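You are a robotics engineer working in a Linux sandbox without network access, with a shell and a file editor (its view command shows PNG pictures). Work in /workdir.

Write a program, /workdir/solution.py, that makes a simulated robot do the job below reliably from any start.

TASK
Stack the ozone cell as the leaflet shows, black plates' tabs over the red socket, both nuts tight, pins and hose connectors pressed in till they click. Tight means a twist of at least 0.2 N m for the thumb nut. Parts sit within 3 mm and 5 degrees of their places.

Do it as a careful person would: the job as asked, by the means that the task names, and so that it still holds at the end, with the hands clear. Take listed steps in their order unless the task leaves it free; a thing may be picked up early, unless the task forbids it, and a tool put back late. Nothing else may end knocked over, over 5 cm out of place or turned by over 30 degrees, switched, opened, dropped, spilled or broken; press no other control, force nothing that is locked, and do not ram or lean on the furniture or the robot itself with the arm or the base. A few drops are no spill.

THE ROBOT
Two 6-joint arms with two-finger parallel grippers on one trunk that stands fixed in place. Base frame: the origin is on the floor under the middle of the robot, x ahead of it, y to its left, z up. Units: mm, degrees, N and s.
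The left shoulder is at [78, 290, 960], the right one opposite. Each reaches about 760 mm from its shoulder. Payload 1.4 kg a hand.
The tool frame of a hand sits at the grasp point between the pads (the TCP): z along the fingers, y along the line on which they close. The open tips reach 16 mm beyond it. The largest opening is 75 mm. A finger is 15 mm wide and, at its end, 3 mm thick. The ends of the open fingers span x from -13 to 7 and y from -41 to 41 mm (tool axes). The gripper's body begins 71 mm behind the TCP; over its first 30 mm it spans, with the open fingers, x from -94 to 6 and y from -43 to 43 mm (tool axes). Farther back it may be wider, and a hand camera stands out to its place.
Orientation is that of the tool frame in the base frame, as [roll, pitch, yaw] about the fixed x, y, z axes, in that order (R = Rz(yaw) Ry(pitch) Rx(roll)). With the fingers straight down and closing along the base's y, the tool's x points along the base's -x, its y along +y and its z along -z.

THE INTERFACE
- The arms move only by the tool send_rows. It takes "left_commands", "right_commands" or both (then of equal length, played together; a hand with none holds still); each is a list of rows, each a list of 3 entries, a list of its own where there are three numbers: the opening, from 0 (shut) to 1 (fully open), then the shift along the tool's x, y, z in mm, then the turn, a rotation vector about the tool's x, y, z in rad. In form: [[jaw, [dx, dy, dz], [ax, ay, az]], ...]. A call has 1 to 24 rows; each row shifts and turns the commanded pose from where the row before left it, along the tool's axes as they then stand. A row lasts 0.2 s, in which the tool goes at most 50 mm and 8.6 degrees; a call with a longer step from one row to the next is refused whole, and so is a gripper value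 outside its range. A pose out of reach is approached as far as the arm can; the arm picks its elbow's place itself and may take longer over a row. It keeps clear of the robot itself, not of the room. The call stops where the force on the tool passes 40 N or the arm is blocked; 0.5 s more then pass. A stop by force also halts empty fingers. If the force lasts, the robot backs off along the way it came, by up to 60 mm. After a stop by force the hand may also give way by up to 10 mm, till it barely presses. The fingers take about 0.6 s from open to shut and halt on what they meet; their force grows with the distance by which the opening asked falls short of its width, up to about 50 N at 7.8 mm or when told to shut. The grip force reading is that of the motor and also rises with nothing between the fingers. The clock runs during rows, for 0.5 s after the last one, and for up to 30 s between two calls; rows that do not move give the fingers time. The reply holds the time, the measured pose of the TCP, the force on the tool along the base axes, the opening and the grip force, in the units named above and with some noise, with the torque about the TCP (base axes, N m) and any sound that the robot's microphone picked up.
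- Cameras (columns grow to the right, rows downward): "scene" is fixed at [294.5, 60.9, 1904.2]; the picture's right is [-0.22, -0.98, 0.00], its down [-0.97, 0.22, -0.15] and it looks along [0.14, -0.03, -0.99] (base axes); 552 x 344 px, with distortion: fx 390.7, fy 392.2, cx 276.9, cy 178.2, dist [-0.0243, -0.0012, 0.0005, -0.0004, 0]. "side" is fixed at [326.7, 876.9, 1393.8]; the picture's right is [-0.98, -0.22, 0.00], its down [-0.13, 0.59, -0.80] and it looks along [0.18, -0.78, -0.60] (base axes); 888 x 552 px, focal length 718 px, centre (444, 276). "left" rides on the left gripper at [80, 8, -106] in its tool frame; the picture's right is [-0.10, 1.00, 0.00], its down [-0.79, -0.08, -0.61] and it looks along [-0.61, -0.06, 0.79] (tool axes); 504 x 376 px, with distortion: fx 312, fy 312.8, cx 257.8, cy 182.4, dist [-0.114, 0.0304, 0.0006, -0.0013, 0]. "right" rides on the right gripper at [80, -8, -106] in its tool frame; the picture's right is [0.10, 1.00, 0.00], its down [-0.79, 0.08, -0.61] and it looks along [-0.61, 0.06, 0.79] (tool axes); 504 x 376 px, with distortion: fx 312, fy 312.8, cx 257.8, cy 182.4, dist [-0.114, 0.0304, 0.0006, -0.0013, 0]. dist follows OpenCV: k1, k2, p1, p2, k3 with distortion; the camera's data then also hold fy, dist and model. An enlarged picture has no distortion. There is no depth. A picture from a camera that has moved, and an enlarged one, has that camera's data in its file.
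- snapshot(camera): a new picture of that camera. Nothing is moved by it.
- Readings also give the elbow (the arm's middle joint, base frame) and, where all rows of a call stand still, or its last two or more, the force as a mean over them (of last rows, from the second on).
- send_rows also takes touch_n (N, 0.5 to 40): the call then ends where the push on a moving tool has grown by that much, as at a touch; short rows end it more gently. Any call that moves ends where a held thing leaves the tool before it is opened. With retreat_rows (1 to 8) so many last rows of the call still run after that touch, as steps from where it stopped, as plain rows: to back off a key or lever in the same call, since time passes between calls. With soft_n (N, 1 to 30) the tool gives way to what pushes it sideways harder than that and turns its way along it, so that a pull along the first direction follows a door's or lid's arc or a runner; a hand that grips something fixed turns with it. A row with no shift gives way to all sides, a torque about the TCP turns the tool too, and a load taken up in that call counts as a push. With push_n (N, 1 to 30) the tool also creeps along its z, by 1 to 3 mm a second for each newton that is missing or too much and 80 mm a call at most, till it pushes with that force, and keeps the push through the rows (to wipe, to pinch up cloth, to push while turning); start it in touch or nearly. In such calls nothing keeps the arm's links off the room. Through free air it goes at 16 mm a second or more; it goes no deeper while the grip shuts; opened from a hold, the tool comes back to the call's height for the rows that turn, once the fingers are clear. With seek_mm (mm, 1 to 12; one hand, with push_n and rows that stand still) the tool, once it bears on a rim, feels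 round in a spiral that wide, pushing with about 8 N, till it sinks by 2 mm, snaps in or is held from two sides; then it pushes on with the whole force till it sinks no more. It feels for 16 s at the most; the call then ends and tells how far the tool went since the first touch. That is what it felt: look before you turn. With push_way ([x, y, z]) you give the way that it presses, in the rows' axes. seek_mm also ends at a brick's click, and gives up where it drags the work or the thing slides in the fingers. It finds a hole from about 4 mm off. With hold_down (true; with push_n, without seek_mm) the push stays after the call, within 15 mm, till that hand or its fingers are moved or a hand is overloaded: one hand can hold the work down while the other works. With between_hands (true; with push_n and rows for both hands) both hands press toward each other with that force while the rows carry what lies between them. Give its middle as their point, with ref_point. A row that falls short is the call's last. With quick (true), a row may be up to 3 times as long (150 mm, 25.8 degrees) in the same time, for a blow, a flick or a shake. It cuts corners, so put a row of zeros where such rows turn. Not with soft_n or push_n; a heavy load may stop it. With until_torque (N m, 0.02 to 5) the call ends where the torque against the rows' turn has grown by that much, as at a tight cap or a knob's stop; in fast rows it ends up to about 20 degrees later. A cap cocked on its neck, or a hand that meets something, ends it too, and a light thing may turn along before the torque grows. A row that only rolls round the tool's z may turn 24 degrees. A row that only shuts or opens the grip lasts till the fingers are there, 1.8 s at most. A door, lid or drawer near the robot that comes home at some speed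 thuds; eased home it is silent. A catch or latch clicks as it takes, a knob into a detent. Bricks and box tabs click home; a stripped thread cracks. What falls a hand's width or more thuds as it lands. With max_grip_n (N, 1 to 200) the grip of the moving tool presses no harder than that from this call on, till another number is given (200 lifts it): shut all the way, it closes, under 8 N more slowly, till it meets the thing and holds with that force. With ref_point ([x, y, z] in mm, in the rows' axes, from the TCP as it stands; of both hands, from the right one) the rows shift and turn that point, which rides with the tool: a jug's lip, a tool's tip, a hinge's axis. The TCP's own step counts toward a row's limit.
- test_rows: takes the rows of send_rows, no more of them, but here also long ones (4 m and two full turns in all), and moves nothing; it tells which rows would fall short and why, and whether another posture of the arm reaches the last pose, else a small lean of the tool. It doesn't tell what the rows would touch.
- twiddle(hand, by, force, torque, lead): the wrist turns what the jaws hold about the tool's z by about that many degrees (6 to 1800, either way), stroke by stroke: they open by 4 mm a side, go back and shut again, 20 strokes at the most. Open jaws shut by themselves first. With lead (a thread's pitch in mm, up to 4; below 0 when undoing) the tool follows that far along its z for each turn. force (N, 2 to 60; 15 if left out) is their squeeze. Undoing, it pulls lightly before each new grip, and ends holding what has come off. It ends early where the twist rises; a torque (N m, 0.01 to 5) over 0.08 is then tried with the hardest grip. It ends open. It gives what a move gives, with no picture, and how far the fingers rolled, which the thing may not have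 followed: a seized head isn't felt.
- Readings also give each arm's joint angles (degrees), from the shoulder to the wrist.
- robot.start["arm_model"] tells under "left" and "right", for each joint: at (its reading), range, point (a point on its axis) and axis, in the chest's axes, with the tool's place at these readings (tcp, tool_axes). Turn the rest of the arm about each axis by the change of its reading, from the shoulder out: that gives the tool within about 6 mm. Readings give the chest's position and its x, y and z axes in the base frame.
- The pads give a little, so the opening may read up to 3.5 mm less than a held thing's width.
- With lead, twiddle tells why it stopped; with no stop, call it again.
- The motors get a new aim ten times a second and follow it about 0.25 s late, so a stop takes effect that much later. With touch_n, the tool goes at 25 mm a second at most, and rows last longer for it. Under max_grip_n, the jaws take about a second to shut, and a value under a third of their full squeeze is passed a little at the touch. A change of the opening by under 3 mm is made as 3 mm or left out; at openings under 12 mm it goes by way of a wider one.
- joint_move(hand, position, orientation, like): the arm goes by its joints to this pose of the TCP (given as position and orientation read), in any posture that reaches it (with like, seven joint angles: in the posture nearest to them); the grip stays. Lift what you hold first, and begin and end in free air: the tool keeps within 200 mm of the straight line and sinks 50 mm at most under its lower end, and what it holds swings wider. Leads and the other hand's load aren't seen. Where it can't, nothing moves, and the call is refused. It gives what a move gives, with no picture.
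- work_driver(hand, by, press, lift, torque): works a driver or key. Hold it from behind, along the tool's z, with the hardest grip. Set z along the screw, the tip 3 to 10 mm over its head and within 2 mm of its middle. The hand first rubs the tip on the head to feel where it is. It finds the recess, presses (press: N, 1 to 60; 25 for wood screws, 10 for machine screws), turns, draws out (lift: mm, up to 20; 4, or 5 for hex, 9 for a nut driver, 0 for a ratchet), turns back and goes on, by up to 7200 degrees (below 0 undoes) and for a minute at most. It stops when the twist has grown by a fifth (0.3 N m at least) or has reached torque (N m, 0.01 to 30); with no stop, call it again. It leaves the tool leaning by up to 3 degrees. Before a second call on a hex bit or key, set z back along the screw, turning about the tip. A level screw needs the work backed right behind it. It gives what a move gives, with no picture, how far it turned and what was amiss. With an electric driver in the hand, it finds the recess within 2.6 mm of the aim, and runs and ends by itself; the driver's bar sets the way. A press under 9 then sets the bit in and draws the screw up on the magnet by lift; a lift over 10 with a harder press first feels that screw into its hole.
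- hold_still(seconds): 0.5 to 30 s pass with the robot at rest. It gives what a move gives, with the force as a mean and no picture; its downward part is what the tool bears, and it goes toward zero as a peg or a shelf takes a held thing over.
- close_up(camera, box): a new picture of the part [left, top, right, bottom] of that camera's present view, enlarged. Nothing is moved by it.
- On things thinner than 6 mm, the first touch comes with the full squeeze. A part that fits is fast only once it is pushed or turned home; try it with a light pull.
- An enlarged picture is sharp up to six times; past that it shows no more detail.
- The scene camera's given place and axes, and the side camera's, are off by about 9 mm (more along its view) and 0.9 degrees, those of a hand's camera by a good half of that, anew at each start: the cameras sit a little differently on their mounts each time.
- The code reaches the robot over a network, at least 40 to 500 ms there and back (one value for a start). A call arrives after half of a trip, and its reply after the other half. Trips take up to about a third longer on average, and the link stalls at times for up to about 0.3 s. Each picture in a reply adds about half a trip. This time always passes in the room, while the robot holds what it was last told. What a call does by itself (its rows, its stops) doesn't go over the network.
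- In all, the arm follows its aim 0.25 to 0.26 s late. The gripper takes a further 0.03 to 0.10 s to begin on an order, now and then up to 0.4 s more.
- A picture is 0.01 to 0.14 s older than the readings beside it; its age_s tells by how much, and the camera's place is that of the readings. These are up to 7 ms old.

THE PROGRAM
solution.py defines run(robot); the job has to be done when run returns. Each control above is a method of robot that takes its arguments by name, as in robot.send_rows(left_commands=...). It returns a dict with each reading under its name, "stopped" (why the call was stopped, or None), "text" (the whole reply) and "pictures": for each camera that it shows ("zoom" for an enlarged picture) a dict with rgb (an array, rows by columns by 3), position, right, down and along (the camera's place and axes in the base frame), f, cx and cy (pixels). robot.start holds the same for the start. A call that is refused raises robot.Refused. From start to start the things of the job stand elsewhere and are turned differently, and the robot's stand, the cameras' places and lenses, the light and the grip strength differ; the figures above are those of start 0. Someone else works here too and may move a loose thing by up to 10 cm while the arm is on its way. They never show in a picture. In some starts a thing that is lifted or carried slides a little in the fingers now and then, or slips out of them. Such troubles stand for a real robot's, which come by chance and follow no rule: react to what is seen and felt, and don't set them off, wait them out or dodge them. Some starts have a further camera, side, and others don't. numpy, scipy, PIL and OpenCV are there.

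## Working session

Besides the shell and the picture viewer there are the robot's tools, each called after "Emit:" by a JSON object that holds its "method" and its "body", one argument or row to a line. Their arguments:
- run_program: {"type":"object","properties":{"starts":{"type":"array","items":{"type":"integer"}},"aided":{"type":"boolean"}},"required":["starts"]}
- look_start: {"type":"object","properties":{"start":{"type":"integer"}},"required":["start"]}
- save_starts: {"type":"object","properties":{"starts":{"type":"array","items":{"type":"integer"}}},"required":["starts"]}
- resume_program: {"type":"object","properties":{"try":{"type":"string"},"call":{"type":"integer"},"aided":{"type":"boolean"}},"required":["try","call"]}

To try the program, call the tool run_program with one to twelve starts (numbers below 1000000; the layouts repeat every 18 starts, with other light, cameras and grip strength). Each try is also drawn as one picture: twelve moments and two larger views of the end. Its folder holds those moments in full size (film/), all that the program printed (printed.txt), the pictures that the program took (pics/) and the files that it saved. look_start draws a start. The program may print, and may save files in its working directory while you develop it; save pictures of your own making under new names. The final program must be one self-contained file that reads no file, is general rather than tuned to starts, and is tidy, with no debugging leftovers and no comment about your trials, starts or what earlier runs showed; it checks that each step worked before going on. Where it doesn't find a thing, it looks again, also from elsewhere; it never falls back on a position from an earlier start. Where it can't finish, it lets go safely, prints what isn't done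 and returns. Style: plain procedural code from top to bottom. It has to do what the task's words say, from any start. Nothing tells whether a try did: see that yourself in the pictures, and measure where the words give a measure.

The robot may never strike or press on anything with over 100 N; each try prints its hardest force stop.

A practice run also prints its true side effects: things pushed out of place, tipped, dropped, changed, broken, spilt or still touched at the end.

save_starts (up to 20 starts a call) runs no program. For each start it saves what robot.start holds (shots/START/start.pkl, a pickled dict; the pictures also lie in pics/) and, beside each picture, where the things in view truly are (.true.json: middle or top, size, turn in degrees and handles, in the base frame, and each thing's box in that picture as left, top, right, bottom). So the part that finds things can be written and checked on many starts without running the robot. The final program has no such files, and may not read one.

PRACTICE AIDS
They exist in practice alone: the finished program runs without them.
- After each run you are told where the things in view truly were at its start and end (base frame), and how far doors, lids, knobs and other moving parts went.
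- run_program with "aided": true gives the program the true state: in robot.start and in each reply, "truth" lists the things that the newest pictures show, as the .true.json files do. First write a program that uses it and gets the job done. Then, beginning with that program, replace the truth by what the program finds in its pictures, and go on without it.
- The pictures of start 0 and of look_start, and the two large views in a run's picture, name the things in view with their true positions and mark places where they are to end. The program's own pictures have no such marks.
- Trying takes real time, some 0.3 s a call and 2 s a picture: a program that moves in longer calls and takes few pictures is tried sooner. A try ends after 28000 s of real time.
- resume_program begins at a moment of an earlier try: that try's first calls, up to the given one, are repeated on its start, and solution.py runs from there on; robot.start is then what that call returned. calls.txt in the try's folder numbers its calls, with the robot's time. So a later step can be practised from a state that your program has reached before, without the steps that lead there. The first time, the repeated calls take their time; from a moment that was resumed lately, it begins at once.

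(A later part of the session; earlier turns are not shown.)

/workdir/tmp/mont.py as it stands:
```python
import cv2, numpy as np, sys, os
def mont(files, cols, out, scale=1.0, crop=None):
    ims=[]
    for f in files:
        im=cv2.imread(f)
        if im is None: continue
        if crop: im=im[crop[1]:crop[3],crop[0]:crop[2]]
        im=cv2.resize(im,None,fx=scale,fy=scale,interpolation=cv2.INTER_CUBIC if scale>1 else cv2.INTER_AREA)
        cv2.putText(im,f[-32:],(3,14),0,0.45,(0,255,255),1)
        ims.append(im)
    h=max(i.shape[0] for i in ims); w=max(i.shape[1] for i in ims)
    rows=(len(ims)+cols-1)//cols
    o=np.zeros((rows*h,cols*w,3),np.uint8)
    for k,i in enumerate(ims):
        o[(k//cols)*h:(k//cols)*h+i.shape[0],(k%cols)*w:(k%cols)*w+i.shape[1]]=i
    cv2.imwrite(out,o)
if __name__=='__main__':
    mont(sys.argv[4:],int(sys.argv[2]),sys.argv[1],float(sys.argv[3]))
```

```bash
cd /workdir && cp solution.py tmp/sol_042.py && cat src/60_planning.py
```

```text
# ---------------------------------------------------------------- room for the hand

def solid_points(s, step=None):
    """The corners of a box or rod; with a step, points all over it."""
    if s[0] == 'box':
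        axes = [np.linspace(a, b, 2 + (int((b - a) / step) if step else 0)) for a, b in zip(s[1], s[2])]
        P = np.array(np.meshgrid(*axes)).reshape(3, -1).T
        return P[((P == s[1]) | (P == s[2])).any(1)]
    if s[0] == 'rod':
        heights = np.linspace(s[4], s[5], 2 + (int((s[5] - s[4]) / step) if step else 0))
        return np.concatenate([circle(*s[1:4], z, step or 8)[0] for z in heights])
    return np.zeros((0, 3))


def points_of(shape, step=10):
    return np.concatenate([solid_points(s, step) for s in shape])


def map_cells(P):
    return (P[..., :2] - CORNER) / CELL


def height_maps(but=None, built=False):
    """Height of whatever stands on the table, four times over, widened more and more; if built, with the whole stack."""
    heights = np.full(CELLS, TABLE, np.float32)
    if 'easel' in S:
        B = things('base')[0]['T']
        inside = cv2.fillConvexPoly(np.zeros(CELLS, np.uint8), map_cells(apply(B, S['easel']))[:, ::-1].astype(np.int32), 1)
        behind = S['easel'][:, 1].max() - apply(inv(B), level_grid(TABLE)[inside > 0])[:, 1]
        heights[inside > 0] = TABLE + 8 + 1.3 * behind
    solids = [apply(t['T'], solid_points(s)) for t in THINGS if t is not but and t['state'] in ('loose', 'standing', 'set')
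              for s in t['shape'] if s[0] in ('box', 'rod')]
    solids += [apply(base_pose(), solid_points(s)) for s in SHAPE['stack'] if built]
    for P in sorted(solids, key=lambda P: P[:, 2].max()):
        cv2.fillConvexPoly(heights, cv2.convexHull(map_cells(P)[:, ::-1].round().astype(np.int32)), float(P[:, 2].max()))
    return np.array([cv2.dilate(heights, cv2.getStructuringElement(cv2.MORPH_ELLIPSE, (n, n))) for n in (3, 7, 11, 19)])


def height_under(maps, level, P):
    cells = map_cells(P).round().astype(int)
    return maps[level, cells[..., 0].clip(0, CELLS[0] - 1), cells[..., 1].clip(0, CELLS[1] - 1)]


# A finger in slices: z, its rear x and its thickness.
SLICES = [(16.5, -8.7, 2.5), (8, -14, 3.5), (0, -19, 4.5), (-7, -23, 5.5), (-14, -27, 6.5), (-23, -32, 11),
          (-32, -38, 15), (-42, -48, 19), (-52, -66, 24), (-62, -90, 25)]


def hand_points(hand, opening, shut=None):
    """Points over the hand, in the tool's axes, and which of them are fingertips."""
    F = np.array([[x, t, z] for z, rear, thick in SLICES for t in (0, thick)
                  for x in np.linspace(rear, 7, 2 + int((7 - rear) / 11))])
    fingers = [finger(F, side, opening) for side in (-1, 1)]
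    if shut is not None:
        fingers += [finger(F[F[:, 2] > -10], side, shut) for side in (-1, 1)]
    camera = apply(pose(ry(-0.657), (80, 8 * SIDE[hand], -106)), points_of([box(-11, 11, -12, 12, -22, 0)], 14))
    body = points_of([box(-94, 6, -43, 43, -101, -71), box(0, 78, -6, 6, -121, -110), rod(-44, 36, -200, -110)], 14)
    P = np.concatenate(fingers + [camera, body])
    return P, P[:, 2] > -20


def headroom(maps, Ts, P, tips):
    """How far points could sink from each pose: keeping just clear, and keeping well clear."""
    out = []
    for some in np.array_split(Ts.astype(np.float32), len(Ts) // 100 + 1):
        W = P.astype(np.float32) @ some[:, :3, :3].transpose(0, 2, 1) + some[:, None, :3, 3]
        out.append([(W[..., 2] - height_under(maps, np.where(tips, *levels), W) - np.where(tips, 0, above)).min(1)
                    for levels, above in (((0, 2), 4), ((1, 3), 10))])
    return np.concatenate(out, axis=1)


def strain(hand, Ts):
    """What it costs the arm to take these poses; infinite where it cannot with some play left."""
    q = true_joints(hand, Ts)
    spare = deg(np.minimum(q - JOINT_LOW, JOINT_HIGH - q))
    spare[..., 0] = np.minimum(deg(q[..., 0]) * SIDE[hand] + 75, spare[..., 0])
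    spare[..., 2] = np.minimum(deg(q[..., 2]) - 30, spare[..., 2])
    cost = (np.maximum([12, 12, 22, 12, 14, 14] - spare, 0) ** 2 / 6).sum(-1)
    cost = cost + np.maximum(240 - norm((Ts[..., :3, 3] - shoulder(hand))[..., :2], axis=-1), 0)
    return np.where(spare.min(-1) > 5, cost, np.inf)


# ---------------------------------------------------------------- ways to hold the parts

PAD = np.array([[6, 0, 16], [-8.7, 0, 16.8], [-42, 0, -40], [8, 0, -40]])


def pad_point(lean, height):
    """The middle of a leaning pad, so high over its lowest corner."""
    P = PAD @ ry(-lean).T
    level = P[:, 2].max() - height
    cuts = [a + (b - a) * (level - a[2]) / (b[2] - a[2]) for a, b in zip(P, np.roll(P, 1, 0))
            if (a[2] - level) * (b[2] - level) < 0]
    return ry(lean) @ np.mean(cuts, axis=0)


def grip(at, turn, lean, cant, across, height, cost, gap=6.5, frame=np.eye(4), pad=None):
    """A grip across a part: the fingers touch it at the point at, so high over their tips.

    With a positive lean the camera's side of the hand is the lower one. Angles are in degrees.
    """
    R = rz(rad(turn)) @ rx(rad(cant)) @ np.diag([-1.0, 1.0, -1.0]) @ ry(rad(-lean))
    pad = pad_point(rad(lean), height + across / 2 * np.tan(rad(abs(cant)))) if pad is None else pad
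    G = pose(R, at - R @ pad)
    lowest = min(apply(G, finger(PAD[:2], side, across))[:, 2].min() for side in (-1, 1))
    return {'G': frame @ G, 'across': across, 'opening': across + 2 * gap, 'below': max(-lowest, 0), 'cost': cost, 'rough': False}


LEANS = range(-35, 56, 5)
LEVEL = pose(ry(-np.pi / 2))


def lean_cost(lean):
    return abs(lean) / 2 + 3 * max(lean - 40, 0)


def good_grips(kind):
    """Grips that hold a part well enough to fit it."""
    out = []
    if kind in FLAT[1:3]:
        out += [grip([x, 0, 1], turn, lean, cant, 52, 6, lean_cost(lean) + abs(x - 6) / 4 + 3 * abs(cant))
                for turn in (0, 180) for lean in LEANS for x in (-36, -18, 0, 18, 36) for cant in (-5, 0, 5)]
        out += [grip([0, 0, 1], turn, lean, 0, 52, 0.7, 60 + 4 * abs(lean - 3)) for turn in (0, 180) for lean in range(-15, 16, 5)]
    if kind == 'gasket':
        out += [grip([x, y, 2.5], 0, lean, cant, 10, height, lean_cost(lean) + abs(x) / 4 + 3 * abs(cant) + 15 * (height < 3))
                for x in (-24, -12, 0, 12, 24) for y in (-21, 21) for lean in LEANS for cant in (-5, 0, 5)
                for height in (2.2, 6.5)]
    if kind == 'end plate':
        out += [grip([x, 0, 6], 0, lean, cant, 52, 5.7, lean_cost(lean) + abs(x) / 4 + 4 * abs(cant))
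                for lean in LEANS for x in (-36, -18, 0, 18, 36) for cant in (-5, 0, 5)]
        out += [grip([0, 0, 15.5], 90, lean, 0, 58, 3.2, 40 + lean_cost(lean)) for lean in LEANS]
    for gap, extra in ((7, 0), (4, 15)):
        if kind == 'bush':
            out += [grip([0, 0, 6], 0, lean, 0, 18, 5.5, lean_cost(lean) + extra, gap) for lean in LEANS]
        if kind == 'nut':
            out += [grip([0, 0, 11], 0, lean, 0, 26, 8, lean_cost(lean) + extra, gap) for lean in LEANS]
        if kind.endswith('pin'):
            out += [grip([0, 0, 72], 0, lean, 0, 15, 0, 1.5 * abs(lean - 8) + extra, gap, pad=np.array([-2, 0, 6]))
                    for lean in range(-75, 76, 5)]
            out += [grip([70, 0, 0], turn, lean, 0, 15, 6.2, 120 + abs(45 - abs(lean)) + extra, gap, LEVEL)
                    for turn in (0, 180) for lean in LEANS]
        if kind == 'connector':
            out += [grip([24, 0, 0], turn, lean, 0, 16, height, abs(45 - abs(lean)) + extra + 6 * (6.7 - height), gap, LEVEL)
                    for turn in (0, 180) for lean in LEANS for height in (6.7, 4.5, 3)]
        if kind == 'standing connector':
            out += [grip([0, 0, 42], 0, lean, 0, 12.8, 6.5, 1.5 * abs(lean - 3) + extra, gap) for lean in LEANS]
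    return out


def rough_grips(kind):
    """Grips that only do to take a part out of an awkward place and lay it down elsewhere."""
    out = []
    if kind == 'gasket':
        out += [grip([x, y, 2.5], 90, lean, cant, 29, height, 20 + lean_cost(lean) + 2 * abs(cant) + 15 * (height < 3) + 2 * abs(y), 5)
                for x in (-60.5, 60.5) for y in (-7, 0, 7) for lean in LEANS for cant in (-10, -5, 0, 5, 10) for height in (2.2, 6.5)]
        out += [grip([x, y, 2.5], 0, lean, cant, 10, 3.5, 90 + lean_cost(lean) + abs(x) / 4 + abs(cant), 5)
                for x in (-20, 0, 20) for y in (-21, 21) for lean in range(-30, 31, 15) for cant in (-45, -35, -25, 25, 35, 45)]
    if kind in ('nut', 'bush'):
        at, across = (11, 26) if kind == 'nut' else (6, 18)
        out += [grip([0, 0, at], 0, lean, cant, across, height, 30 + lean_cost(lean) + abs(cant) - 5 * height, 5.5)
                for lean in LEANS[8:] for cant in (-16, -8, 0, 8, 16) for height in (1.5, 4)]
    if kind == 'connector':
        out += [grip([23.75, y, 0], 90, lean, cant, 47.5, height, 30 + lean_cost(lean) + 3 * (abs(cant) + abs(y)) + 4 * (6 - height), 6, LEVEL)
                for lean in LEANS for cant in (-6, 0, 6) for y in (-3, 0, 3) for height in (6, 3.5)]
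        out += [grip([x, 0, 0], turn, lean, 0, across, height, 40 + lean_cost(lean) + 4 * (6 - height), gap, LEVEL)
                for x, across in ((6, 8), (42, 10.5)) for turn in (0, 180) for lean in LEANS[::2] for height in (6, 3) for gap in (3.5, 6)]
    return [dict(g, rough=True) for g in out]


def grips_for(kind):
    if ('grips', kind) not in S:
        S['grips', kind] = good_grips(kind) + rough_grips(kind)
    return S['grips', kind]


def turns_of(kind):
    """The turns about its z axis that leave a part the same."""
    count = {'gasket': 2, 'end plate': 2, 'black plate': 1, 'grey plate': 1, 'base': 1}.get(kind, 24)
    return np.array([pose(rz(2 * np.pi * k / count)) for k in range(count)])


def rate(hand, kind, grips, spot, maps, taking):
    """For each grip: the cost of taking the part from a spot or leaving it there, the best grip pose, and the drop."""
    G = turns_of(kind)[None] @ np.array([g['G'] for g in grips])[:, None]
    Ts = spot['T'] @ G
    slope = deg(np.arcsin(np.abs(Ts[..., 2, 1]).clip(0, 1)))
    cost = strain(hand, Ts) + (0 if kind in FLAT else np.where(slope < 32, slope, np.inf))
    Ts[..., 2, 3] += spot['rise']
    cost = np.maximum(cost, strain(hand, Ts))
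    Ts[..., 2, 3] -= spot['rise']
    if 'host' in spot:
        # With its side of the hand low, the camera sees a part edge-on and can't tell how far off it is.
        lean = deg(np.arcsin(-Ts[..., 2, 0].clip(-1, 1)))
        cost = cost + (8 * np.maximum(lean - 30, 0) if kind in ('nut', 'bush') else 1.5 * np.maximum(lean - 40, 0))
    drop = np.zeros(cost.shape)
    sizes = np.array([(g['opening'], g['across']) for g in grips])
    for size in np.unique(sizes, axis=0):
        m = (sizes == size).all(1)[:, None] & np.isfinite(cost)
        if m.any():
            narrow, wide = headroom(maps, Ts[m], *hand_points(hand, *size))
            drop[m] = np.maximum(-narrow, 0)
            cost[m] += np.clip(-wide - drop[m], 0, 8) * 2
    if not taking and spot['solid']:
        drop = np.maximum(drop, np.array([g['below'] for g in grips])[:, None])
    if taking:
        cost = np.where(drop <= (0.8 if kind in FLAT else 2.5), cost + 30 * np.maximum(drop - 0.8, 0), np.inf)
    else:
        cost = np.where(drop <= spot['slack'], cost + 1.5 * np.maximum(drop - 6, 0), np.inf)
    i, j = np.arange(len(grips)), cost.argmin(1)
    return cost[i, j], G[i, j], drop[i, j]


# ---------------------------------------------------------------- planning how a part gets to its place

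RELAY_COST = 70.0


def spot_at(T, rise=15.0, slack=10.0, solid=False, cost=0.0):
    """A place for a part: how far it is lifted off, how far it may drop onto it, and whether that has a full floor."""
    return {'T': T, 'rise': rise, 'slack': slack, 'solid': solid, 'cost': cost}


def lying(kind):
    """How a part lies on the table, with its middle over the origin."""
    if kind in PINS:
        return pose(ry(np.pi / 2 - 0.078), (-50, 0, 2.9))
    return pose(ry(np.pi / 2), (-21.5, 0, 8)) if kind == 'connector' else np.eye(4)


def spare_spots(thing, maps):
    """Free places where a part can be laid down to be taken anew."""
    kind, spots = thing['kind'], []
    P = points_of(thing['shape'], 8)
    if kind in FLAT:
        for rack in things('rack', 'small rack'):
            for y in np.arange(-124.5, 125, 41.5) if rack['kind'] == 'rack' else [0]:
                spots += [spot_at(rack['T'] @ flat(0, y, 17, turn)) for turn in (0, np.pi)[:3 - len(turns_of(kind))]]
    lie = lying(kind)
    turns = rad(np.arange(0, {'bush': 1, 'nut': 1, 'gasket': 180, 'end plate': 180}.get(kind, 360), 30))
    B = base_pose()
    for x in range(-495, 496, 45):
        for y in range(-160, 241, 40):
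            p = apply(B, [x, y, 0])
            if cv2.pointPolygonTest(S['mat'], (x, y), True) > (85 if kind in FLAT else 50):
                spots += [spot_at(flat(p[0], p[1], TABLE, yaw_of(B) + turn) @ lie, cost=10) for turn in turns]
    spots = [s for s in spots if height_under(maps, 3, apply(s['T'], P)).max() < apply(s['T'], P)[:, 2].min() + 1.5]
    room = cv2.distanceTransform((maps[0] <= TABLE).astype(np.uint8), cv2.DIST_L2, 3)[None] * CELL
    for spot in spots * (kind not in FLAT):
        spot['cost'] += max(45 - height_under(room, 0, apply(spot['T'], P)).min(), 0)
    return spots


def reachable(hand, spot):
    return 150 < reach_to(hand, spot['T'][:3, 3]) < 780


def failures(thing, hand, g):
    """How often a move with much the same grip has gone wrong for this part."""
    return sum(m['hand'] == hand and m['grip']['across'] == g['across'] and m['grip']['G'][2, :3] @ g['G'][2, :3] > 0.98
               for m in thing['failed'] if 'grip' in m)


def plan(thing, goal, T=None, most=2, away=None):
    """The cheapest way to bring a part to the goal, laying it down on the way if need be: cost and first move.

    With away, a point, the part is to be laid down in any case, well off that point.
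    """
    kind, maps = thing['kind'], height_maps(thing)
    grips = grips_for(kind)
    own = np.array([[g['cost'] + 50 * max(failures(thing, hand, g) - 1, 0) for g in grips] for hand in SIDE])
    start = spot_at(thing['T'] if T is None else T, 40 if kind in PINS else 12)

    def rated(spot, taking, among, maps=maps):
        cost, G, drop = np.full((2, len(grips)), np.inf), np.zeros((2, len(grips), 4, 4)), np.zeros((2, len(grips)))
        for k, hand in enumerate(SIDE):
            i = np.flatnonzero(among[k])
            if len(i) and reachable(hand, spot):
                cost[k, i], G[k, i], drop[k, i] = rate(hand, kind, [grips[n] for n in i], spot, maps, taking)
        return cost, G, drop

    def move(spot, there, after):
        total = take[0] + there[0] + own + spot['cost'] + after
        k, i = np.unravel_index(total.argmin(), total.shape)
        return total[k, i], {'hand': list(SIDE)[k], 'grip': dict(grips[i], G=take[1][k, i]), 'spot': spot,
                             'turned': there[1][k, i], 'drop': there[2][k, i], 'final': spot is goal}

    def cheapest(cost, count):
        return np.isfinite(cost) & (cost <= np.sort(cost, axis=1)[:, [min(count, len(grips) - 1)]])

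    everything = np.ones((2, len(grips)), bool)
    take, leave = rated(start, True, everything), rated(goal, False, everything & [not g['rough'] for g in grips])
    best = move(goal, leave, 0.0 if away is None else np.inf)
    if best[0] < RELAY_COST + 30 or most == 0 or thing['T'][2, 2] > 0.7 and kind in PLUGS or np.isinf(take[0]).all() or np.isinf(leave[0]).all():
        return best
    spots = spare_spots(thing, maps)
    for spot in spots * (away is not None):
        spot['cost'] += max(250 - norm(spot['T'][:3, 3] - away), 0)
    first = [rated(s, False, cheapest(take[0] + own, 80)) for s in spots]
    later = height_maps(thing, away is not None)
    last = np.array([(rated(s, True, cheapest(leave[0] + own, 80), later)[0] + leave[0] + own).min() for s in spots])
    best = min([best] + [move(s, there, RELAY_COST + rest) for s, there, rest in zip(spots, first, last)], key=lambda m: m[0])
    if np.isfinite(best[0]) or most == 1:
        return best
    ends = [n for n in np.argsort(last)[:30] if np.isfinite(last[n])]
    onward = np.min([rated(spots[n], False, everything)[0] + last[n] for n in ends] + [own * everything + np.inf], axis=0)
    costs = [move(s, there, 0.0)[0] for s, there in zip(spots, first)]
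    return min([best] + [move(spots[n], first[n], 2 * RELAY_COST + (rated(spots[n], True, everything)[0] + own + onward).min())
                         for n in np.argsort(costs)[:60]], key=lambda m: m[0])


def plan_drag(thing, way, distance):
    """How fingertips hook behind a flat part to draw it so far along the level direction way: cost and move."""
    T, best = thing['T'], (np.inf, None)
    P = points_of(thing['shape'], 8)
    around, without = height_maps(), height_maps(thing)
    if any((height_under(without, 1, apply(T, P) + way * d) > T[2, 3] + 1.5).any() for d in np.arange(10, distance + 9, 8)):
        return best
    edge = apply(T, [6 * (thing['kind'] in FLAT[1:3]), 0, 0]) - way * 26
    yaw = np.arctan2(-way[1], -way[0])
    for hand in SIDE:
        styles = [(lean, 0, 0, opening) for lean in range(0, 51, 5) for opening in (66, 40)]
        styles += [(lean, aside, roll, 0) for lean in range(30, 66, 5) for aside in (-30, -15, 0, 15, 30) for roll in (-90, 90)]
        for lean, aside, roll, opening in styles:
            R = downward(yaw + rad(aside + roll), rad(lean), yaw + rad(aside))
            points, tips = hand_points(hand, opening)
            low = points[tips] @ R.T
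            floor = low[:, 2].min()
            deep = min(6.0, T[2, 3] - TABLE - 0.9)
            touching = low[low[:, 2] < floor + deep + P[:, 2].max() + 2]
            start = pose(R, edge - way * (8 + (touching @ way).max()) - UP * (floor + deep))
            poses = np.array([shifted(start, way * d) for d in np.linspace(0, distance + 8, 8)])
            cost = strain(hand, poses).max() + lean / 2 + 40 * (opening == 0) + 10 * (opening < 50) + abs(aside)
            if cost < best[0] and headroom(without, poses, points, tips)[0].min() > -0.5 \
                    and headroom(around, poses[:1], points, tips)[0].min() > -0.5:
                best = (cost, {'hand': hand, 'hook': inv(T) @ start, 'opening': opening, 'shift': way * distance})
    return best


def best_move(thing, goal):
    """As plan, but a flat part that lies too far out may be drawn nearer first."""
    best = plan(thing, goal, most=1)
    if best[0] > 60 and thing['kind'] in FLAT:
        T = thing['T']
        rack = [r for r in things('rack') if (np.abs((inv(r['T']) @ T)[:2, 3]) < [40, 170]).all() and T[2, 3] > TABLE + 10]
        way = rack[0]['T'][:3, 1] if rack else T[:3, 1]
        way = way * np.sign(way @ (np.array([60, 0, 0]) - T[:3, 3]))
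        if rack or T[2, 3] < TABLE + 5:
            for distance in (42, 83, 125, 166, 249):
                if rack and abs(apply(inv(rack[0]['T']), T[:3, 3] + way * distance)[1]) > 135:
                    break
                cost, move = plan_drag(thing, way, distance)
                if cost + 40 < best[0]:
                    total = cost + 40 + distance / 10 + plan(thing, goal, shifted(T, way * distance), most=1)[0]
                    best = min(best, (total, move), key=lambda m: m[0])
    return best if np.isfinite(best[0]) else plan(thing, goal)


def goal_of(kind, slot=0, level=0.0):
    """Where a part is to end: slot is +1 on the red socket's side and -1 on the other."""
    host = things('base')[0]
    B = host['T']
    if kind in FLAT:
        spot = spot_at(B @ flat(0, 0, level, np.pi * (kind == 'grey plate')), STUD_Z + 10 - level, min(32, 69 - level), True)
    elif kind == 'bush':
        spot = spot_at(B @ flat(slot * STUD_X, 0, level), STUD_Z + 10 - level, 10)
    elif kind == 'nut':
        spot = spot_at(B @ flat(slot * STUD_X, 0, 82), 26, 0.5)
    elif kind == 'connector':
        host = (things('end plate', state='set') + [host])[0]
        top = raised(B, level - 12) if host['kind'] == 'base' else host['T']
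        spot = spot_at(top @ flat(slot * PORT_X * np.sign(top[:3, 0] @ B[:3, 0]), 0, 10), 36, 0.5)
    else:
        spot = spot_at(B @ flat(slot * SOCKET_X, 0, SOCKET_Z - 4), 60, 0.5)
    return {**spot, 'host': host, 'on host': inv(host['T']) @ spot['T']}
```

```bash
cd /workdir && cat src/70_handling.py src/77_plugs.py
```

```text
# ---------------------------------------------------------------- getting about

def travel(hand, q):
    """Go to these joints, rising as far as it takes to pass over everything, and swinging out round the robot's body."""
    arm, maps = ARM[hand], height_maps()
    P, tips = hand_points(hand, width(hand))
    if arm['held'] is not None:
        P = np.r_[P, apply(arm['held']['grip'], points_of(arm['held']['shape']))]
    heights = np.array([forward(hand, end)[2, 3] for end in (arm['q'], q)])
    for swing in rad([0, 20, 40]):
        for lift in (0, 20, 40, 60, 80, 100, 130, 160, 200, 250):
            up, over = (risen(hand, end, dz) for end, dz in zip((arm['q'], q), np.maximum(heights.min() + lift - heights, 0)))
            share = np.linspace(0, 1, int(deg(np.abs(over - up).max() + 2 * swing) / 1.5) + 2)
            way = up + np.outer(share, over - up)
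            way[:, 0] += SIDE[hand] * swing * np.sin(np.pi * share)
            if headroom(maps, np.array([true_pose(hand, step) for step in way]), P, np.zeros(len(P), bool))[1].min() > 6:
                break
        if passable(hand, [*way[np.linspace(0, len(way) - 1, 20).astype(int)], q]):
            break
    else:
        raise Trouble(f'the {hand} arm finds no way past the body')
    path = []
    for a, b in ((arm['q'], up), (over, q)):
        path.append([*np.linspace(a, b, int(norm((forward(hand, a) - forward(hand, b))[:3, 3]) / 22) + 2)[1:], b])
    play(hand, path[0] + list(way[::4]) * bool(swing) + [over] + path[1] + [q])


def park(hand, swing=75):
    """Fold an arm away to its side."""
    q = rad([swing * SIDE[hand], -5, 105, 80, 0, 0])
    if np.abs(ARM[hand]['q'] - q).max() > 0.01:
        travel(hand, q)


def parked(hand):
    return ARM[hand]['q'][0] * SIDE[hand] > rad(70)


def use(hand):
    if not parked(OTHER[hand]):
        park(OTHER[hand])


def viewpoints(hand, target, distance=230):
    """Tool poses from which the hand's camera has the target in full view, the easiest first."""
    maps, way = height_maps(), bearing(hand, target)
    sight = ARM[hand]['mount'][:3, :3] @ unit(np.array([0, -0.15, 1]))
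    Ts = []
    for lean in range(0, 61, 15):
        for roll in range(-90, 91, 30):
            R = downward(way + rad(roll), rad(lean), way)
            if (R @ sight)[2] < -0.55:
                Ts.append(pose(R, target - R @ (ARM[hand]['mount'][:3, 3] + sight * distance)))
    Ts = np.array(Ts)
    cost = strain(hand, Ts) + 40 * (Ts[:, :3, :3] @ sight)[:, 2]
    cost[headroom(maps, Ts, *hand_points(hand, 75))[1] < 25] = np.inf
    return [Ts[i] for i in np.argsort(cost) if np.isfinite(cost[i])]


def learn_arm(hand):
    """Look at the rack and the base from several sides, which tells how the arm truly lies."""
    use(hand)
    jaws(hand, 75)
    base = things('base')[0]['T']
    rack = min(things('rack'), key=lambda r: reach_to(hand, r['T'][:3, 3]))['T']
    targets = [apply(rack, [0, 0, 17]), apply(rack, [0, 0, 17]), apply(base, [0, 0, 30]), apply(base, [0, 0, 30])]
    before = S['x'].copy(), S['P'].copy(), [t['T'] for t in THINGS]
    S['lessons'] = S.get('lessons', 0) + 1
    found, last = [], None
    for k, target in enumerate(targets[::-1] if S['lessons'] > 2 else targets):
        views = viewpoints(hand, target, 230 if found else 280)[:8]
        if not views:
            continue
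        last = views[0] if k % 2 == 0 or last is None else min(views, key=lambda T: T[:3, 0] @ last[:3, 0])
        travel(hand, joints_for(hand, last))
        pic = photo(hand)
        if found or get_bearings(pic):
            found += [t['kind'] for t in observe_all(pic)]
        dbg('learn', hand, len(found), deg(offsets(hand)), pic=pic)
    if len(found) < 3 or 'base' not in found and reach_to(hand, base[:3, 3]) < 650:
        S['x'], S['P'] = before[:2]
        for thing, T in zip(THINGS, before[2]):
            thing['T'] = T
        raise Trouble(f'the {hand} camera does not find the parts')
    ARM[hand]['learnt'] = True


# ---------------------------------------------------------------- taking a part

def look_at(hand, thing):
    """Find a resting thing from where the hand is."""
    pic = photo(hand)
    observe_all(pic, but=thing)
    if thing['kind'] not in FLAT:
        pic = photo(hand, middle_of(thing['kind'], thing['T']), 130 if thing['kind'] in PINS else 110)
    found = observe(pic, thing, 0.5)
    if not found:
        loosen(thing, np.r_[8, 8, 0, 0, 0, rad(6)])
        found = observe(pic, thing, 0.65)
    dbg('look', thing['kind'], S['last fit'][1:], thing['T'][:3, 3], pic=pic)
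    if not found:
        thing['state'] = 'lost'
        raise Trouble(f'the {thing["kind"]} is not where it was')


def ways_of_lying(kind, T):
    """Poses that a part found from above may truly have, each with the spread of its height and tilt."""
    x, y, _ = middle_of(kind, T)
    free = np.r_[5, rad([7, 7])]
    if kind in FLAT:
        level = [flat(x, y, z, yaw_of(T)) for z in (TABLE, TABLE + 17)]
        tilts = [pose(rotm(rad(v)), (0, 0, 9)) for v in ([0, 0, 0], [0, 8, 0], [0, -8, 0], [16, 0, 0], [-16, 0, 0])]
        return [(U, RESTING) for U in level] + [(U @ tilt, free) for U in level for tilt in tilts]
    if kind in PLUGS and abs(T[2, 2]) < 0.7:
        turns = np.arctan2(T[1, 2], T[0, 2]) + np.array([0, np.pi][:1 + (kind == 'connector')])
        ways = [(flat(x, y, TABLE, a) @ pose(p=(9 * (kind in PINS), 0, 0)) @ lying(kind), RESTING) for a in turns]
        return ways + [(U, free) for U in [T, end_for_end(T)][:len(turns)]]
    return [(T, RESTING)] + [(T @ pose(rx(np.pi), (0, 0, 16)), RESTING)] * (kind == 'nut')


def inspect(thing):
    """Look closely at a part to see just how it lies; False where it is not found."""
    kind, target = thing['kind'], middle_of(thing['kind'], thing['T'])
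    thing['doubtful'] = False
    views = [(hand, T) for hand in sorted(SIDE, key=lambda h: reach_to(h, target)) for T in viewpoints(hand, target, 200)[:1]]
    if not views:
        return True
    hand, view = views[0]
    use(hand)
    jaws(hand, 75)
    travel(hand, joints_for(hand, view))
    pic = photo(hand)
    observe_all(pic, but=thing)
    if kind not in FLAT:
        pic = photo(hand, target, 130)
    fits = []
    for T, resting in ways_of_lying(kind, thing['T']):
        set_pose(thing, T, 8, 9, resting)
        share, seen, H = locate(pic, thing)
        fits.append((share - 0.06 * (resting is not RESTING), T, resting, seen, H))
    share, T, resting, seen, H = max(fits, key=lambda f: f[0])
    set_pose(thing, T, 8, 9, resting)
    if share > 0.45:
        absorb(pic, thing, seen, H / 2)
    else:
        thing['state'] = 'lost'
    dbg('inspect', kind, [f[0] for f in fits], thing['T'][:3, 3], thing['T'][:3, 2], pic=pic)
    return share > 0.45


def slips_of(thing):
    """Ways in which a part may have slid or turned between the fingers."""
    slides = [pose(p=ry(a) @ [r, 0, 0]) for r in (3, 7) for a in np.arange(6) * np.pi / 3]
    if thing['kind'] in PINS:
        return [pose(p=thing['grip'][:3, 2] * r) for r in (3, -3, 7, -7)]
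    rolls = [pose(rx(rad(a))) for a in (-12, 12) if thing['kind'] == 'gasket']
    return rolls + [pose(ry(rad(a))) for a in (-8, 8, -18, 18)] + slides


def measure(pic, thing, slips, good):
    """Find how a part sits in the fingers, trying these slips till a good share of its edges fits; True where it shows."""
    set_screens(pic, thing)
    T0, J = expected(pic, thing)
    prior = np.linalg.inv(J @ S['P'] @ J.T + fit_spread(thing, T0))
    best = (0.0,)
    for slip in [np.eye(4)] + slips:
        start = T0 @ inv(thing['grip']) @ slip @ thing['grip']
        T, share, count, H = fit(pic, thing['shape'], start, prior, spans=(9, 6, 4, 3, 2, 1.5, 1.5), T0=T0)
        miss = twist(inv(T0) @ T)
        best = max(best, (share * (count > 20) - 0.01 * miss @ prior @ miss, share, T, H), key=lambda b: b[0])
        if best[0] > good:
            break
    G = thing['grip']
    if best[0] > 0.4:
        absorb(pic, thing, best[2], best[3] / 2)
        thing['share'] = best[1]
    dbg('held', thing['kind'], best[:2], count, twist(thing['grip'] @ inv(G)) * [1, 1, 1, 57, 57, 57], width(thing['hand']))
    return best[0] > 0.4


def off_pads(T):
    """The steepest way up that lies in the plane of the pads, per mm of height."""
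    way = UP - T[:3, 1] * T[2, 1]
    return way / way[2]


def lower_onto(hand, T, height, points, tolerance=1.5):
    """Bring the tool down to T from so high over it; gives how far above T it ends."""
    hover(hand, shifted(T, off_pads(T) * (height - 3)), 3, points, tolerance, tries=4)
    line(hand, T, 3)
    for _ in range(4):
        short = tool(hand)[2, 3] - T[2, 3]
        if short < 0.8 or S['reply'][hand + '_force'][2] > 5:
            break
        sink(hand, min(short + 0.3, 6), 1)
    return tool(hand)[2, 3] - T[2, 3]


def can_take(thing, hand, g):
    T = (thing['T'] @ g['G'])[None]
    room = headroom(height_maps(thing), T, *hand_points(hand, g['opening'], g['across']))[0, 0]
    return room > -2.5 and np.isfinite(strain(hand, T)[0])


def take(thing, move):
    """Grip a part; False, with nothing touched, where it turns out to lie so differently that the move needs planning anew."""
    hand, g = move['hand'], move['grip']
    arm, planned = ARM[hand], thing['T'] @ g['G']
    use(hand)
    jaws(hand, g['opening'])
    top = apply(thing['T'], points_of(thing['shape']))[:, 2].max()
    tips = np.concatenate([finger(PAD[:2], side, g['opening']) for side in (-1, 1)])
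    height = top - apply(planned, tips)[:, 2].min() + 4
    travel(hand, risen(hand, joints_for(hand, shifted(planned, (off_pads(planned) - UP) * height)), height + 25))
    look_at(hand, thing)
    T = thing['T'] @ g['G']
    if norm((T - planned)[:3, 3]) > 4 and thing['state'] == 'loose' and not can_take(thing, hand, g):
        return False
    short = lower_onto(hand, T, height, tips)
    dbg('down', short, (tool(hand) - T)[:3, 3], S['reply'][hand + '_force'])
    if short > 3:
        raise Trouble(f'the fingers do not get down beside the {thing["kind"]}')
    grip = inv(tool(hand)) @ thing['T']
    held = jaws(hand, 0)
    if not 0.6 * g['across'] < held < g['across'] + 3:
        raise Trouble(f'the fingers missed the {thing["kind"]}')
    grip[1, 3] = inv(g['G'])[1, 3]
    thing.update(grip=grip, hand=hand, state='held', across=held, share=1.0, home=thing['T'], move=move)
    set_pose(thing, thing['T'], 0.5, 0.5)
    arm['held'] = thing
    if move['final']:
        spot = move['spot']
        move['place'] = spot['on host'] @ inv(spot['T']) @ same_way(thing['kind'], spot['T'], spot['T'] @ move['turned'] @ grip)
    return True


def lift(hand):
    rise(hand, 12, 3)
    rise(hand, 35 if ARM[hand]['held']['kind'] in PINS else 20)
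    still_held(hand)


def still_held(hand):
    if width(hand) < 0.7 * ARM[hand]['held']['across']:
        raise Trouble(f'the {ARM[hand]["held"]["kind"]} has slipped out')


def let_go(hand, opening, T, state):
    """Open the fingers; the part is expected to come to rest at T."""
    thing = ARM[hand]['held']
    jaws(hand, opening)
    set_pose(thing, T, 1.0 if state == 'set' else 4.0, 1.0 if state == 'set' else 4.0)
    thing['state'], ARM[hand]['held'] = state, None


def same_way(kind, T, like):
    """Of the poses that are all one for this part, that nearest to the pose like."""
    return max(T @ turns_of(kind), key=lambda U: np.trace(U[:3, :3].T @ like[:3, :3]))


def lay_down(move):
    hand, g = move['hand'], move['grip']
    thing = ARM[hand]['held']
    T = raised(move['spot']['T'] @ move['turned'], move['drop'] + 0.5)
    travel(hand, risen(hand, joints_for(hand, T), 30))
    still_held(hand)
    look_at_work(hand, True)
    place = same_way(thing['kind'], move['spot']['T'], T @ thing['grip'])
    T = raised(T, raised(place, move['drop'] + 0.5)[2, 3] - (T @ thing['grip'])[2, 3])
    lower_onto(hand, T, 14, np.zeros((1, 3)), 2.5)
    lying = tool(hand) @ thing['grip']
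    let_go(hand, g['opening'], pose(place[:3, :3], np.r_[lying[:2, 3], place[2, 3]]), 'loose')
    if abs(T[2, 1]) > 0.2:
        line(hand, shifted(T, off_pads(T) * 18), 4)
    rise(hand, 30, 5)


def put_aside(hand):
    """Lay what a hand holds on a free place where it is easy to reach."""
    thing = ARM[hand]['held']
    maps, g = height_maps(thing), dict(thing['move']['grip'], G=inv(thing['grip']))
    moves = []
    for spot in spare_spots(thing, maps):
        cost, turned, drop = (v[0] for v in rate(hand, thing['kind'], [g], spot, maps, False))
        moves.append((cost + spot['cost'] + abs(reach_to(hand, spot['T'][:3, 3]) - 400) / 5,
                      {'hand': hand, 'grip': g, 'spot': spot, 'turned': turned, 'drop': drop}))
    lay_down(min(moves, key=lambda m: m[0])[1])


def drag(thing, move):
    """Hook the fingertips behind a flat part and draw it nearer."""
    hand = move['hand']
    use(hand)
    jaws(hand, move['opening'])
    travel(hand, risen(hand, joints_for(hand, thing['T'] @ move['hook']), 45))
    look_at(hand, thing)
    T = raised(thing['T'] @ move['hook'], -1.5)
    hover(hand, T, 12, np.zeros((1, 3)), 2.0, tries=4)
    sink(hand, tool(hand)[2, 3] - T[2, 3])
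    way, length = unit(move['shift']), norm(move['shift']) + 8
    for d in np.r_[13, 20, np.linspace(30, length, int(length / 22) + 1)]:
        goal = shifted(T, way * d)
        line(hand, goal, 4)
        dbg('drag', d, (tool(hand) - goal)[:3, 3], S['reply'][hand + '_force'])
        retrim(hand, 0.8, rad(4))
    drawn = (tool(hand) - T)[:3, 3] @ way - 8
    ARM[hand]['trim'] /= 2
    line(hand, shifted(aim(hand), UP * 8 - way * 8), 4)
    ARM[hand]['trim'] = np.zeros(6)
    rise(hand, 30)
    set_pose(thing, shifted(thing['T'], way * drawn), 6, 4)
# ---------------------------------------------------------------- pins and hose connectors

TAB_Z = {'red pin': 44.5, 'black pin': 51.3}
PRESS = (4, 8, 11, 14, 17, 20, 23, 26, 29)


def lean_of(hand):
    return deg(np.arccos(-tool(hand)[2, 2]))


def peck(move, high, low, enough, forces=()):
    """Dip the held part from one height to another, round about its place, till it gets below enough."""
    hand = move['hand']
    about = [heading(a)[:2] * r for r in (1.5, 3) for a in rad([0, 120, 240, 180, 300, 60])]
    for dx, dy in [(0, 0), (0, 0)] + about:
        if held_height(hand) < enough:
            break
        line(hand, tool_over(move, high, dx, dy), 3)
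        dbg(' up', dx, dy, where(hand))
        line(hand, tool_over(move, low, dx, dy), 2)
        dbg('peck', where(hand), true_of(hand))
        if forces and held_height(hand) > enough:
            push_on(move, forces)
        still_held(hand)
    return held_height(hand) < enough


def leave_plug(move, snapped):
    """Let go of a plug that is home or stands in its hole."""
    hand = move['hand']
    thing = ARM[hand]['held']
    T = place_for(move)
    T = raised(T, home_height(move) + (0 if snapped else 1 if thing['kind'] in PINS else 3) - height_of(T))
    let_go(hand, move['grip']['opening'], T, 'set' if snapped else 'standing')
    unsettle(1.0, 0.3)
    rise(hand, 40, 5)
    dbg('left', snapped, T[:3, 3], true_of(hand, thing))


def home_height(move):
    return SOCKET_Z - 12 if ARM[move['hand']]['held']['kind'] in PINS else height_of(move['spot']['host']['T']) + 4


def plug_in(move):
    """Put a pin or a connector into its hole. A hand that leans far cannot press hard and leaves it standing there."""
    hand = move['hand']
    thing = ARM[hand]['held']
    bring_over(move, STUD_Z + 12)
    dbg('over', where(hand), true_of(hand))
    upright, before = lean_of(hand) < 37, S['snaps']
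    if thing['kind'] in PINS:
        enter(move, TAB_Z[thing['kind']], 4, 2.8)
        if not peck(move, TAB_Z[thing['kind']] - 3, SOCKET_Z - 2, SOCKET_Z + 3):
            raise Trouble('the pin does not pass the tabs')
        if not peck(move, SOCKET_Z + 4, SOCKET_Z - 10, SOCKET_Z - 3.5, (4, 7)):
            raise Trouble('the pin does not find its socket')
    else:
        enter(move, home_height(move) + 14, 3.5, 1.2, (3, 6, 8))
    if S['snaps'] == before:
        push_on(move, PRESS if upright else PRESS[:3] if thing['kind'] in PINS else (6, 10, 12, 14))
    leave_plug(move, S['snaps'] > before)


def press_home(thing, goal):
    """Take a plug that stands in its hole with an upright hand and press it in."""
    grips, maps = grips_for('standing ' + thing['kind']), height_maps(thing)
    options = []
    for hand in SIDE:
        cost, G, _ = rate(hand, thing['kind'], grips, spot_at(thing['T'], 30), maps, True)
        options += [(c + g['cost'], hand, dict(g, G=turned)) for c, g, turned in zip(cost, grips, G)]
    cost, hand, g = min(options, key=lambda o: o[0])
    if np.isinf(cost):
        raise Trouble(f'no hand can press the {thing["kind"]} home')
    move = {'hand': hand, 'grip': g, 'spot': goal, 'turned': inv(goal['T']) @ thing['T'] @ g['G'], 'final': True}
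    dbg('press', thing['kind'], cost, move=(thing, dict(move, drop=0)))
    set_pose(thing, thing['T'], 1.5, 1.0, np.r_[2, rad([1, 1])])
    before = S['snaps']
    take(thing, move)
    dbg('gripped', where(hand), true_of(hand))
    leave_plug(move, push_on(move, PRESS) or S['snaps'] > before)
    if thing['state'] != 'set':
        raise Trouble(f'the {thing["kind"]} has not clicked')
```

```bash
cd /workdir && cat src/80_job.py; python3 tmp/mont.py tmp/ends.png 3 1 $(for s in 54 61 62 63 65 66 67 68 71; do ls runs/042_start$s/film/* | tail -1; done) ; ls runs/042_start54/film
```

```text
# ---------------------------------------------------------------- the job

STEPS = ([(kind, 0) for kind in ['gasket', 'black plate', 'gasket', 'grey plate'] * 2 + ['gasket', 'end plate']]
         + [('bush', 1), ('bush', -1), ('nut', 1), ('nut', -1), ('red pin', 1), ('black pin', -1),
            ('connector', 1), ('connector', -1)])


def level_for(step):
    return BED_Z + sum(THICK.get(kind, 0) for kind, _ in STEPS[:step])


def goal_for(kind, step):
    """Where the next part of this kind is to go, from this step on."""
    step = min((k for k in range(len(STEPS)) if STEPS[k][0] == kind), key=lambda k: (k < step, k))
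    return goal_of(*STEPS[step], level_for(step))


def neighbours(thing):
    """The loose parts round a thing, the nearest first."""
    parts = [(norm(middle_of(t['kind'], t['T']) - middle_of(thing['kind'], thing['T'])), t)
             for t in things(*FLAT, *PLUGS, 'nut', 'bush', state='loose') if t is not thing]
    return [t for distance, t in sorted(parts, key=lambda p: p[0]) if distance < 150]


def heights_over(other, thing):
    """How high those points of another part are that lie over or under a flat part."""
    x, y, z = apply(inv(thing['T']) @ other['T'], points_of(other['shape'], 4)).T
    return z[(np.abs(x) < 75) & (np.abs(y) < 26) & (thing['kind'] in FLAT)]


def move_aside(other, thing, step):
    cost, move = plan(other, goal_for(other['kind'], step), away=thing['T'][:3, 3])
    return cost, other, move


def first_move(thing, step):
    """Cost, part and move with which to begin on a part; what lies on it or in its way goes first."""
    near = neighbours(thing)
    for other in near:
        over = heights_over(other, thing)
        if len(over) and other['doubtful']:
            return -1000.0, other, None
        if len(over) and over.min() > -1.5:
            return move_aside(other, thing, step)
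    cost, move = best_move(thing, goal_for(thing['kind'], step))
    for other in near[:3] * bool(np.isinf(cost)):
        other['state'] = 'lost'
        cost, move = best_move(thing, goal_for(thing['kind'], step))
        other['state'] = 'loose'
        if np.isfinite(cost):
            aside = move_aside(other, thing, step)
            return (cost + aside[0], *aside[1:]) if np.isfinite(aside[0]) else (cost + 1000, thing, move)
    return cost, thing, move


def choose(step):
    """Which part to move next for a step, and how. One that lies in front of the next plate goes first."""
    kind = STEPS[step][0]
    following = [k for k, _ in STEPS[step + 1:] if k in FLAT[1:3]][:1] if kind in FLAT else []
    options = []
    for thing in things(kind, state='loose'):
        cost, moved, move = first_move(thing, step)
        in_front = any(norm((t['T'] - thing['T'])[:2, 3]) < 100 for t in things(*following, state='loose'))
        options.append((cost - 400 * in_front - 500 * (thing is S.get('in work')), thing, moved, move))
    if not options or np.isinf(min(o[0] for o in options)):
        raise Trouble(f'no {kind} can be reached')
    _, S['in work'], moved, move = min(options, key=lambda o: o[0])
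    return moved, move


def carry_out(thing, move):
    dbg('move', len(S['placed']), thing['kind'], thing['T'][:3, 3], move=(thing, move))
    thing['failed'].append(move)
    if 'hook' in move:
        drag(thing, move)
    elif take(thing, move):
        lift(move['hand'])
        if not move['final']:
            lay_down(move)
        else:
            (plug_in if thing['kind'] in PLUGS else onto_the_thread if thing['kind'] == 'nut' else over_the_studs)(move)
    thing['failed'].pop()


def bring(step):
    """Bring a part to its place, by way of other places where one grip does not do; gives the part."""
    kind = STEPS[step][0]
    for _ in range(9):
        for thing in [t for t in things(kind, state='loose') if t['doubtful']]:
            inspect(thing)
        thing, move = choose(step)
        if thing['doubtful']:
            inspect(thing)
            continue
        carry_out(thing, move)
        if thing['state'] != 'loose':
            return thing
    raise Trouble(f'the {kind} does not get to its place')


def shut_off(thing):
    """Whether a part could hardly be taken once the stack is built."""
    maps, grips = height_maps(thing, True), grips_for(thing['kind'])
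    spots = [spot_at(shifted(thing['T'], base_pose()[:3, 1] * d), 12) for d in (-8, 8)]
    return any(all(np.isinf(rate(hand, thing['kind'], grips, spot, maps, True)[0]).all() for hand in SIDE) for spot in spots)


def fetch_from_behind():
    """Lay those parts elsewhere that the stack would shut off."""
    for thing in things('end plate', 'bush', 'nut', 'connector', state='loose'):
        if norm((thing['T'] - base_pose())[:2, 3]) < 260 and shut_off(thing):
            if thing['doubtful'] and not inspect(thing):
                continue
            cost, _, move = move_aside(thing, thing, 0)
            if np.isfinite(cost):
                carry_out(thing, move)


def do_step(step):
    """Do what is left of a step."""
    kind, slot = STEPS[step]
    if step not in S['placed']:
        S['placed'][step] = bring(step)
    thing = S['placed'][step]
    if kind == 'nut':
        for nut in [thing] + [t for t in things('nut', state='set') if t is not thing]:
            screw_down(nut)
    if thing['state'] == 'standing':
        press_home(thing, goal_of(kind, slot))


def get_clear(hand):
    """Take a hand up from the work, and put down what it still holds."""
    arm = ARM[hand]
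    thing = arm['held']
    placed = any(t is thing for t in S['placed'].values())
    if thing is not None and (placed or width(hand) < 0.7 * thing['across']):
        thing.update(T=thing['home'] if placed else tool(hand) @ thing['grip'], state='standing' if placed else 'lost')
        arm['held'] = None
    if arm['held'] is None and arm['jaw'] == 0 and width(hand) > 4:
        jaws(hand, width(hand) + 10)
    arm.update(trim=np.zeros(6), push=np.zeros(6))
    if not parked(hand):
        rise(hand, 60)
    if arm['held'] is not None:
        put_aside(hand)


def recover(count):
    """After a mishap: get the hands clear and look at everything again."""
    for hand in SIDE:
        for _ in range(3):
            try:
                get_clear(hand)
                break
            except Trouble as trouble:
                dbg('TROUBLE clearing', trouble)
    survey(110 if count % 2 else 135)


def attempt(action, *arguments):
    """Do something, and start it anew after each mishap, a few times over."""
    for count in range(6):
        try:
            if count:
                recover(count)
            return action(*arguments)
        except Trouble as trouble:
            print('Trying again:', trouble)
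            dbg('TROUBLE', trouble)
    raise Trouble('too many mishaps in a row')


def missing():
    return [kind for kind, count in NEEDED.items() if sum(t['state'] != 'lost' for t in things(kind)) < count]


def look_round():
    for swing in (110, 135, 80):
        if missing():
            survey(swing)
    if not things('base') or not things('rack'):
        raise Trouble('the cell base and the racks are not found')
    for hand in SIDE:
        if not ARM[hand]['learnt']:
            learn_arm(hand)


def run(robot):
    begin(robot)
    done = 0
    try:
        attempt(look_round)
        attempt(fetch_from_behind)
        for step in range(len(STEPS)):
            attempt(do_step, step)
            done += 1
    except (Trouble, robot.Refused) as trouble:
        print(f'Stopped: {trouble}. Not done:', ', '.join(kind for kind, _ in STEPS[done:]))
    for hand in SIDE:
        try:
            get_clear(hand)
            park(hand)
        except (Trouble, robot.Refused) as trouble:
            print(f'The {hand} hand is not clear:', trouble)
00_0s.png
01_52s.png
02_149s.png
03_238s.png
04_468s.png
05_719s.png
06_995s.png
07_1227s.png
08_1682s.png
09_2071s.png
10_2625s.png
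11_2753s.png
```

```bash
cd /workdir && cat tmp/lg.sh; awk '/ CK 15 /{f=1} f' runs/042_start66/log.txt | cut -c1-190 | head -90
```

```text
#!/bin/bash
# condensed log
grep -vE "^[0-9]+ (base|learn|at|  at|held|lifted) " /workdir/runs/$1/log.txt | sed -E 's/ <p[0-9]+>//' | cut -c1-${2:-150}
999 CK 15 clock 2261.3 real 2415
1004 inspect connector (0.56 0.31 0.48 0.27) [359.3 -365.3 748. ] [-0.2 1. -0. ] <p1004>
1013 inspect connector (0.54 0.27 0.49 0.17) [342.4 102.6 747.9] [0.4 -0.9 -0. ] <p1013>
1013 move 16 connector [342.4 102.6 747.9] r[w16 -35/0>55/0 d0]
1023 look connector (0.60 403 2.84) [341.7 103.2 747.9] <p1023>
1026 down -1.91 [0.9 0.9 -1.9] (-1.50 -0.80 1.50)
1033 base (end plate base) (0.79 160 2.14) [0.6 0.1 0.5 -0.2 2.6 3. ] <p1033>
1034 held connector (0.64 0.64) 486 [-0.4 -0.1 0.7 0. 0.9 0.1] 14.8
1034 near <p1034>
1035 over [20.6 0.7 107.7] tilt[0.3 -0.1] F[1.3 -1. 0.4] 
1042 land 0 0.00 0.00 0.69 [20.9 -0.3 74. ] tilt[-0.2 0.2] F[-0.1 -0.8 0.8] 14.8
1043 push 3 [21.4 0.9 73.6] tilt[-0. 0.1] F[-0.3 -0.8 1.3]
1044 push 6 [20.5 0.9 72.1] tilt[0.2 -0.2] F[2.7 -2.2 3.8]
1045 push 8 [20.7 1.1 67.5] tilt[0.3 -0.4] F[0.9 -2.3 6.7]
1046 push 0 [20.5 -1.7 70. ] tilt[-0. 0.2] F[-1.3 0.7 2.4]
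1047 push 6 [19.3 -1.2 68.3] tilt[0.3 -0.1] F[1.3 -0.9 5.4]
1048 TEXT stopped in row 5 (right hand): the arm was blocked (hand on something outside); the commanded pose is now the measured one
1050 left False [497.8 103.3 807.6] 
1050 press connector 3.11 l[w12 5/0>5/0 d0]
1059 look connector (0.59 273 1.22) [498.6 103.5 807.1] <p1059>
1063 down -2.87 [-1. 1.1 -2.9] (-2.50 1.10 0.10)
1064 gripped [22.3 0.2 63.7] tilt[0. 0.] F[0.4 3.1 -0.1] 
1065 push 4 [22.3 -0. 64. ] tilt[0. 0.] F[-0.8 -1.1 2.3]
1066 push 8 [22.8 -0.3 62.6] tilt[0.1 0.3] F[-1.6 -2.2 5.3]
1067 push 11 [22.7 -0.2 61.4] tilt[0. 0.3] F[-0.8 -0.7 8.2]
1068 push 14 [22.8 -0.2 59.6] tilt[-0.1 0. ] F[0.2 0.8 10.7]
1069 push 17 [22.9 0.1 57.9] tilt[0. 0.3] F[0.5 3.3 14.1]
1070 TEXT heard: snap
1070 push 20 [22.9 -0. 53.4] tilt[-0.1 0. ] F[-1. -0.3 17.7]
1071 push 0 [21.9 -0.6 57.2] tilt[0.4 0.3] F[0.3 -0.7 2.7]
1073 left True [497.5 102.9 804.6] 
1073 CK 16 clock 2428.9 real 2591
1073 move 17 connector [359.2 -365.4 747.9] r[w10 -13/30>-15/0 d0]@397,-52,748
1081 look connector (0.50 270 0.35) [359.2 -365.4 747.9] <p1081>
1081 TROUBLE the connector is not where it was
1098 inspect connector (0.55 0.31 0.49 0.28) [359. -365.1 747.9] [-0.2 1. -0. ] <p1098>
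1098 move 17 connector [359. -365.1 747.9] r[w10 -13/30>-15/0 d0]@397,-52,748
1103 look connector (0.54 252 0.35) [359. -365.4 747.9] <p1103>
1108 down 1.05 [-3.4 -0.6 1. ] (-2.60 -1.90 5.60)
1114 base (base) (0.78 60 0.20) [0.5 -0. 0.4 -0.6 2.5 3.2] <p1114>
1115 held connector (0.65 0.68) 188 [-0.3 0.4 2.8 0.2 -2.9 -1.3] 7.60
1115 near <p1115>
1122 move 17 connector [394.4 -51.7 748. ] l[w16 45/0>-45/0 d0]
1130 look connector (0.60 264 2.51) [397.8 -51.2 747.9] <p1130>
1137 down 1.49 [-0.1 -0.5 1.5] (-3.10 1.80 6.60)
1145 base (end plate base) (0.93 144 2.49) [-0.3 -0.5 0.8 2.4 -0. 2.3] <p1145>
1146 held connector (0.55 0.56) 355 [-1. -0. 1.6 -0.3 0.4 -0.1] 14.0
1146 near <p1146>
1147 over [-18.4 0.2 105.8] tilt[0.1 0.3] F[1. 1.2 0.3] 
1154 land 0 0.00 0.00 1.72 [-19. -0.3 70.2] tilt[0.1 -0. ] F[0.3 0.7 0.6] 14.0
1155 push 3 [-19.8 0.1 66.1] tilt[0.4 -0.5] F[1.1 0.2 3.6]
1156 push 6 [-20.7 0.6 60.4] tilt[1. -0.8] F[-0.7 -1.1 4.4]
1157 push 8 [-20.9 0.7 57.9] tilt[0.7 -0.7] F[0.6 1.5 9.1]
1158 push 0 [-19.1 -0.9 61.1] tilt[0. 0.6] F[1.5 1.4 3.5]
1159 push 6 [-20.8 0.2 59.6] tilt[0.4 -0.3] F[1.3 -0.5 5.1]
1160 push 10 [-20.7 0.4 57.2] tilt[0.5 -0.6] F[0.6 1.4 10.1]
1161 push 12 [-21.1 0.9 55.3] tilt[0.5 -0.6] F[0.7 2.1 13.7]
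1162 push 14 [-21.1 1.2 52.9] tilt[0.3 -0.7] F[0.2 2.1 14.7]
1163 push 0 [-19.1 -1. 58.3] tilt[-0. 1.] F[-0.1 3.4 4.4]
1165 left False [497.9 63.1 807.6] 
1165 press connector 4.60 l[w12 0/0>0/0 d0]
1170 look connector (0.52 274 1.91) [497.9 63.1 807.6] <p1170>
1170 TROUBLE the connector is not where it was
1184 CK 17 clock 2657.2 real 2885
```

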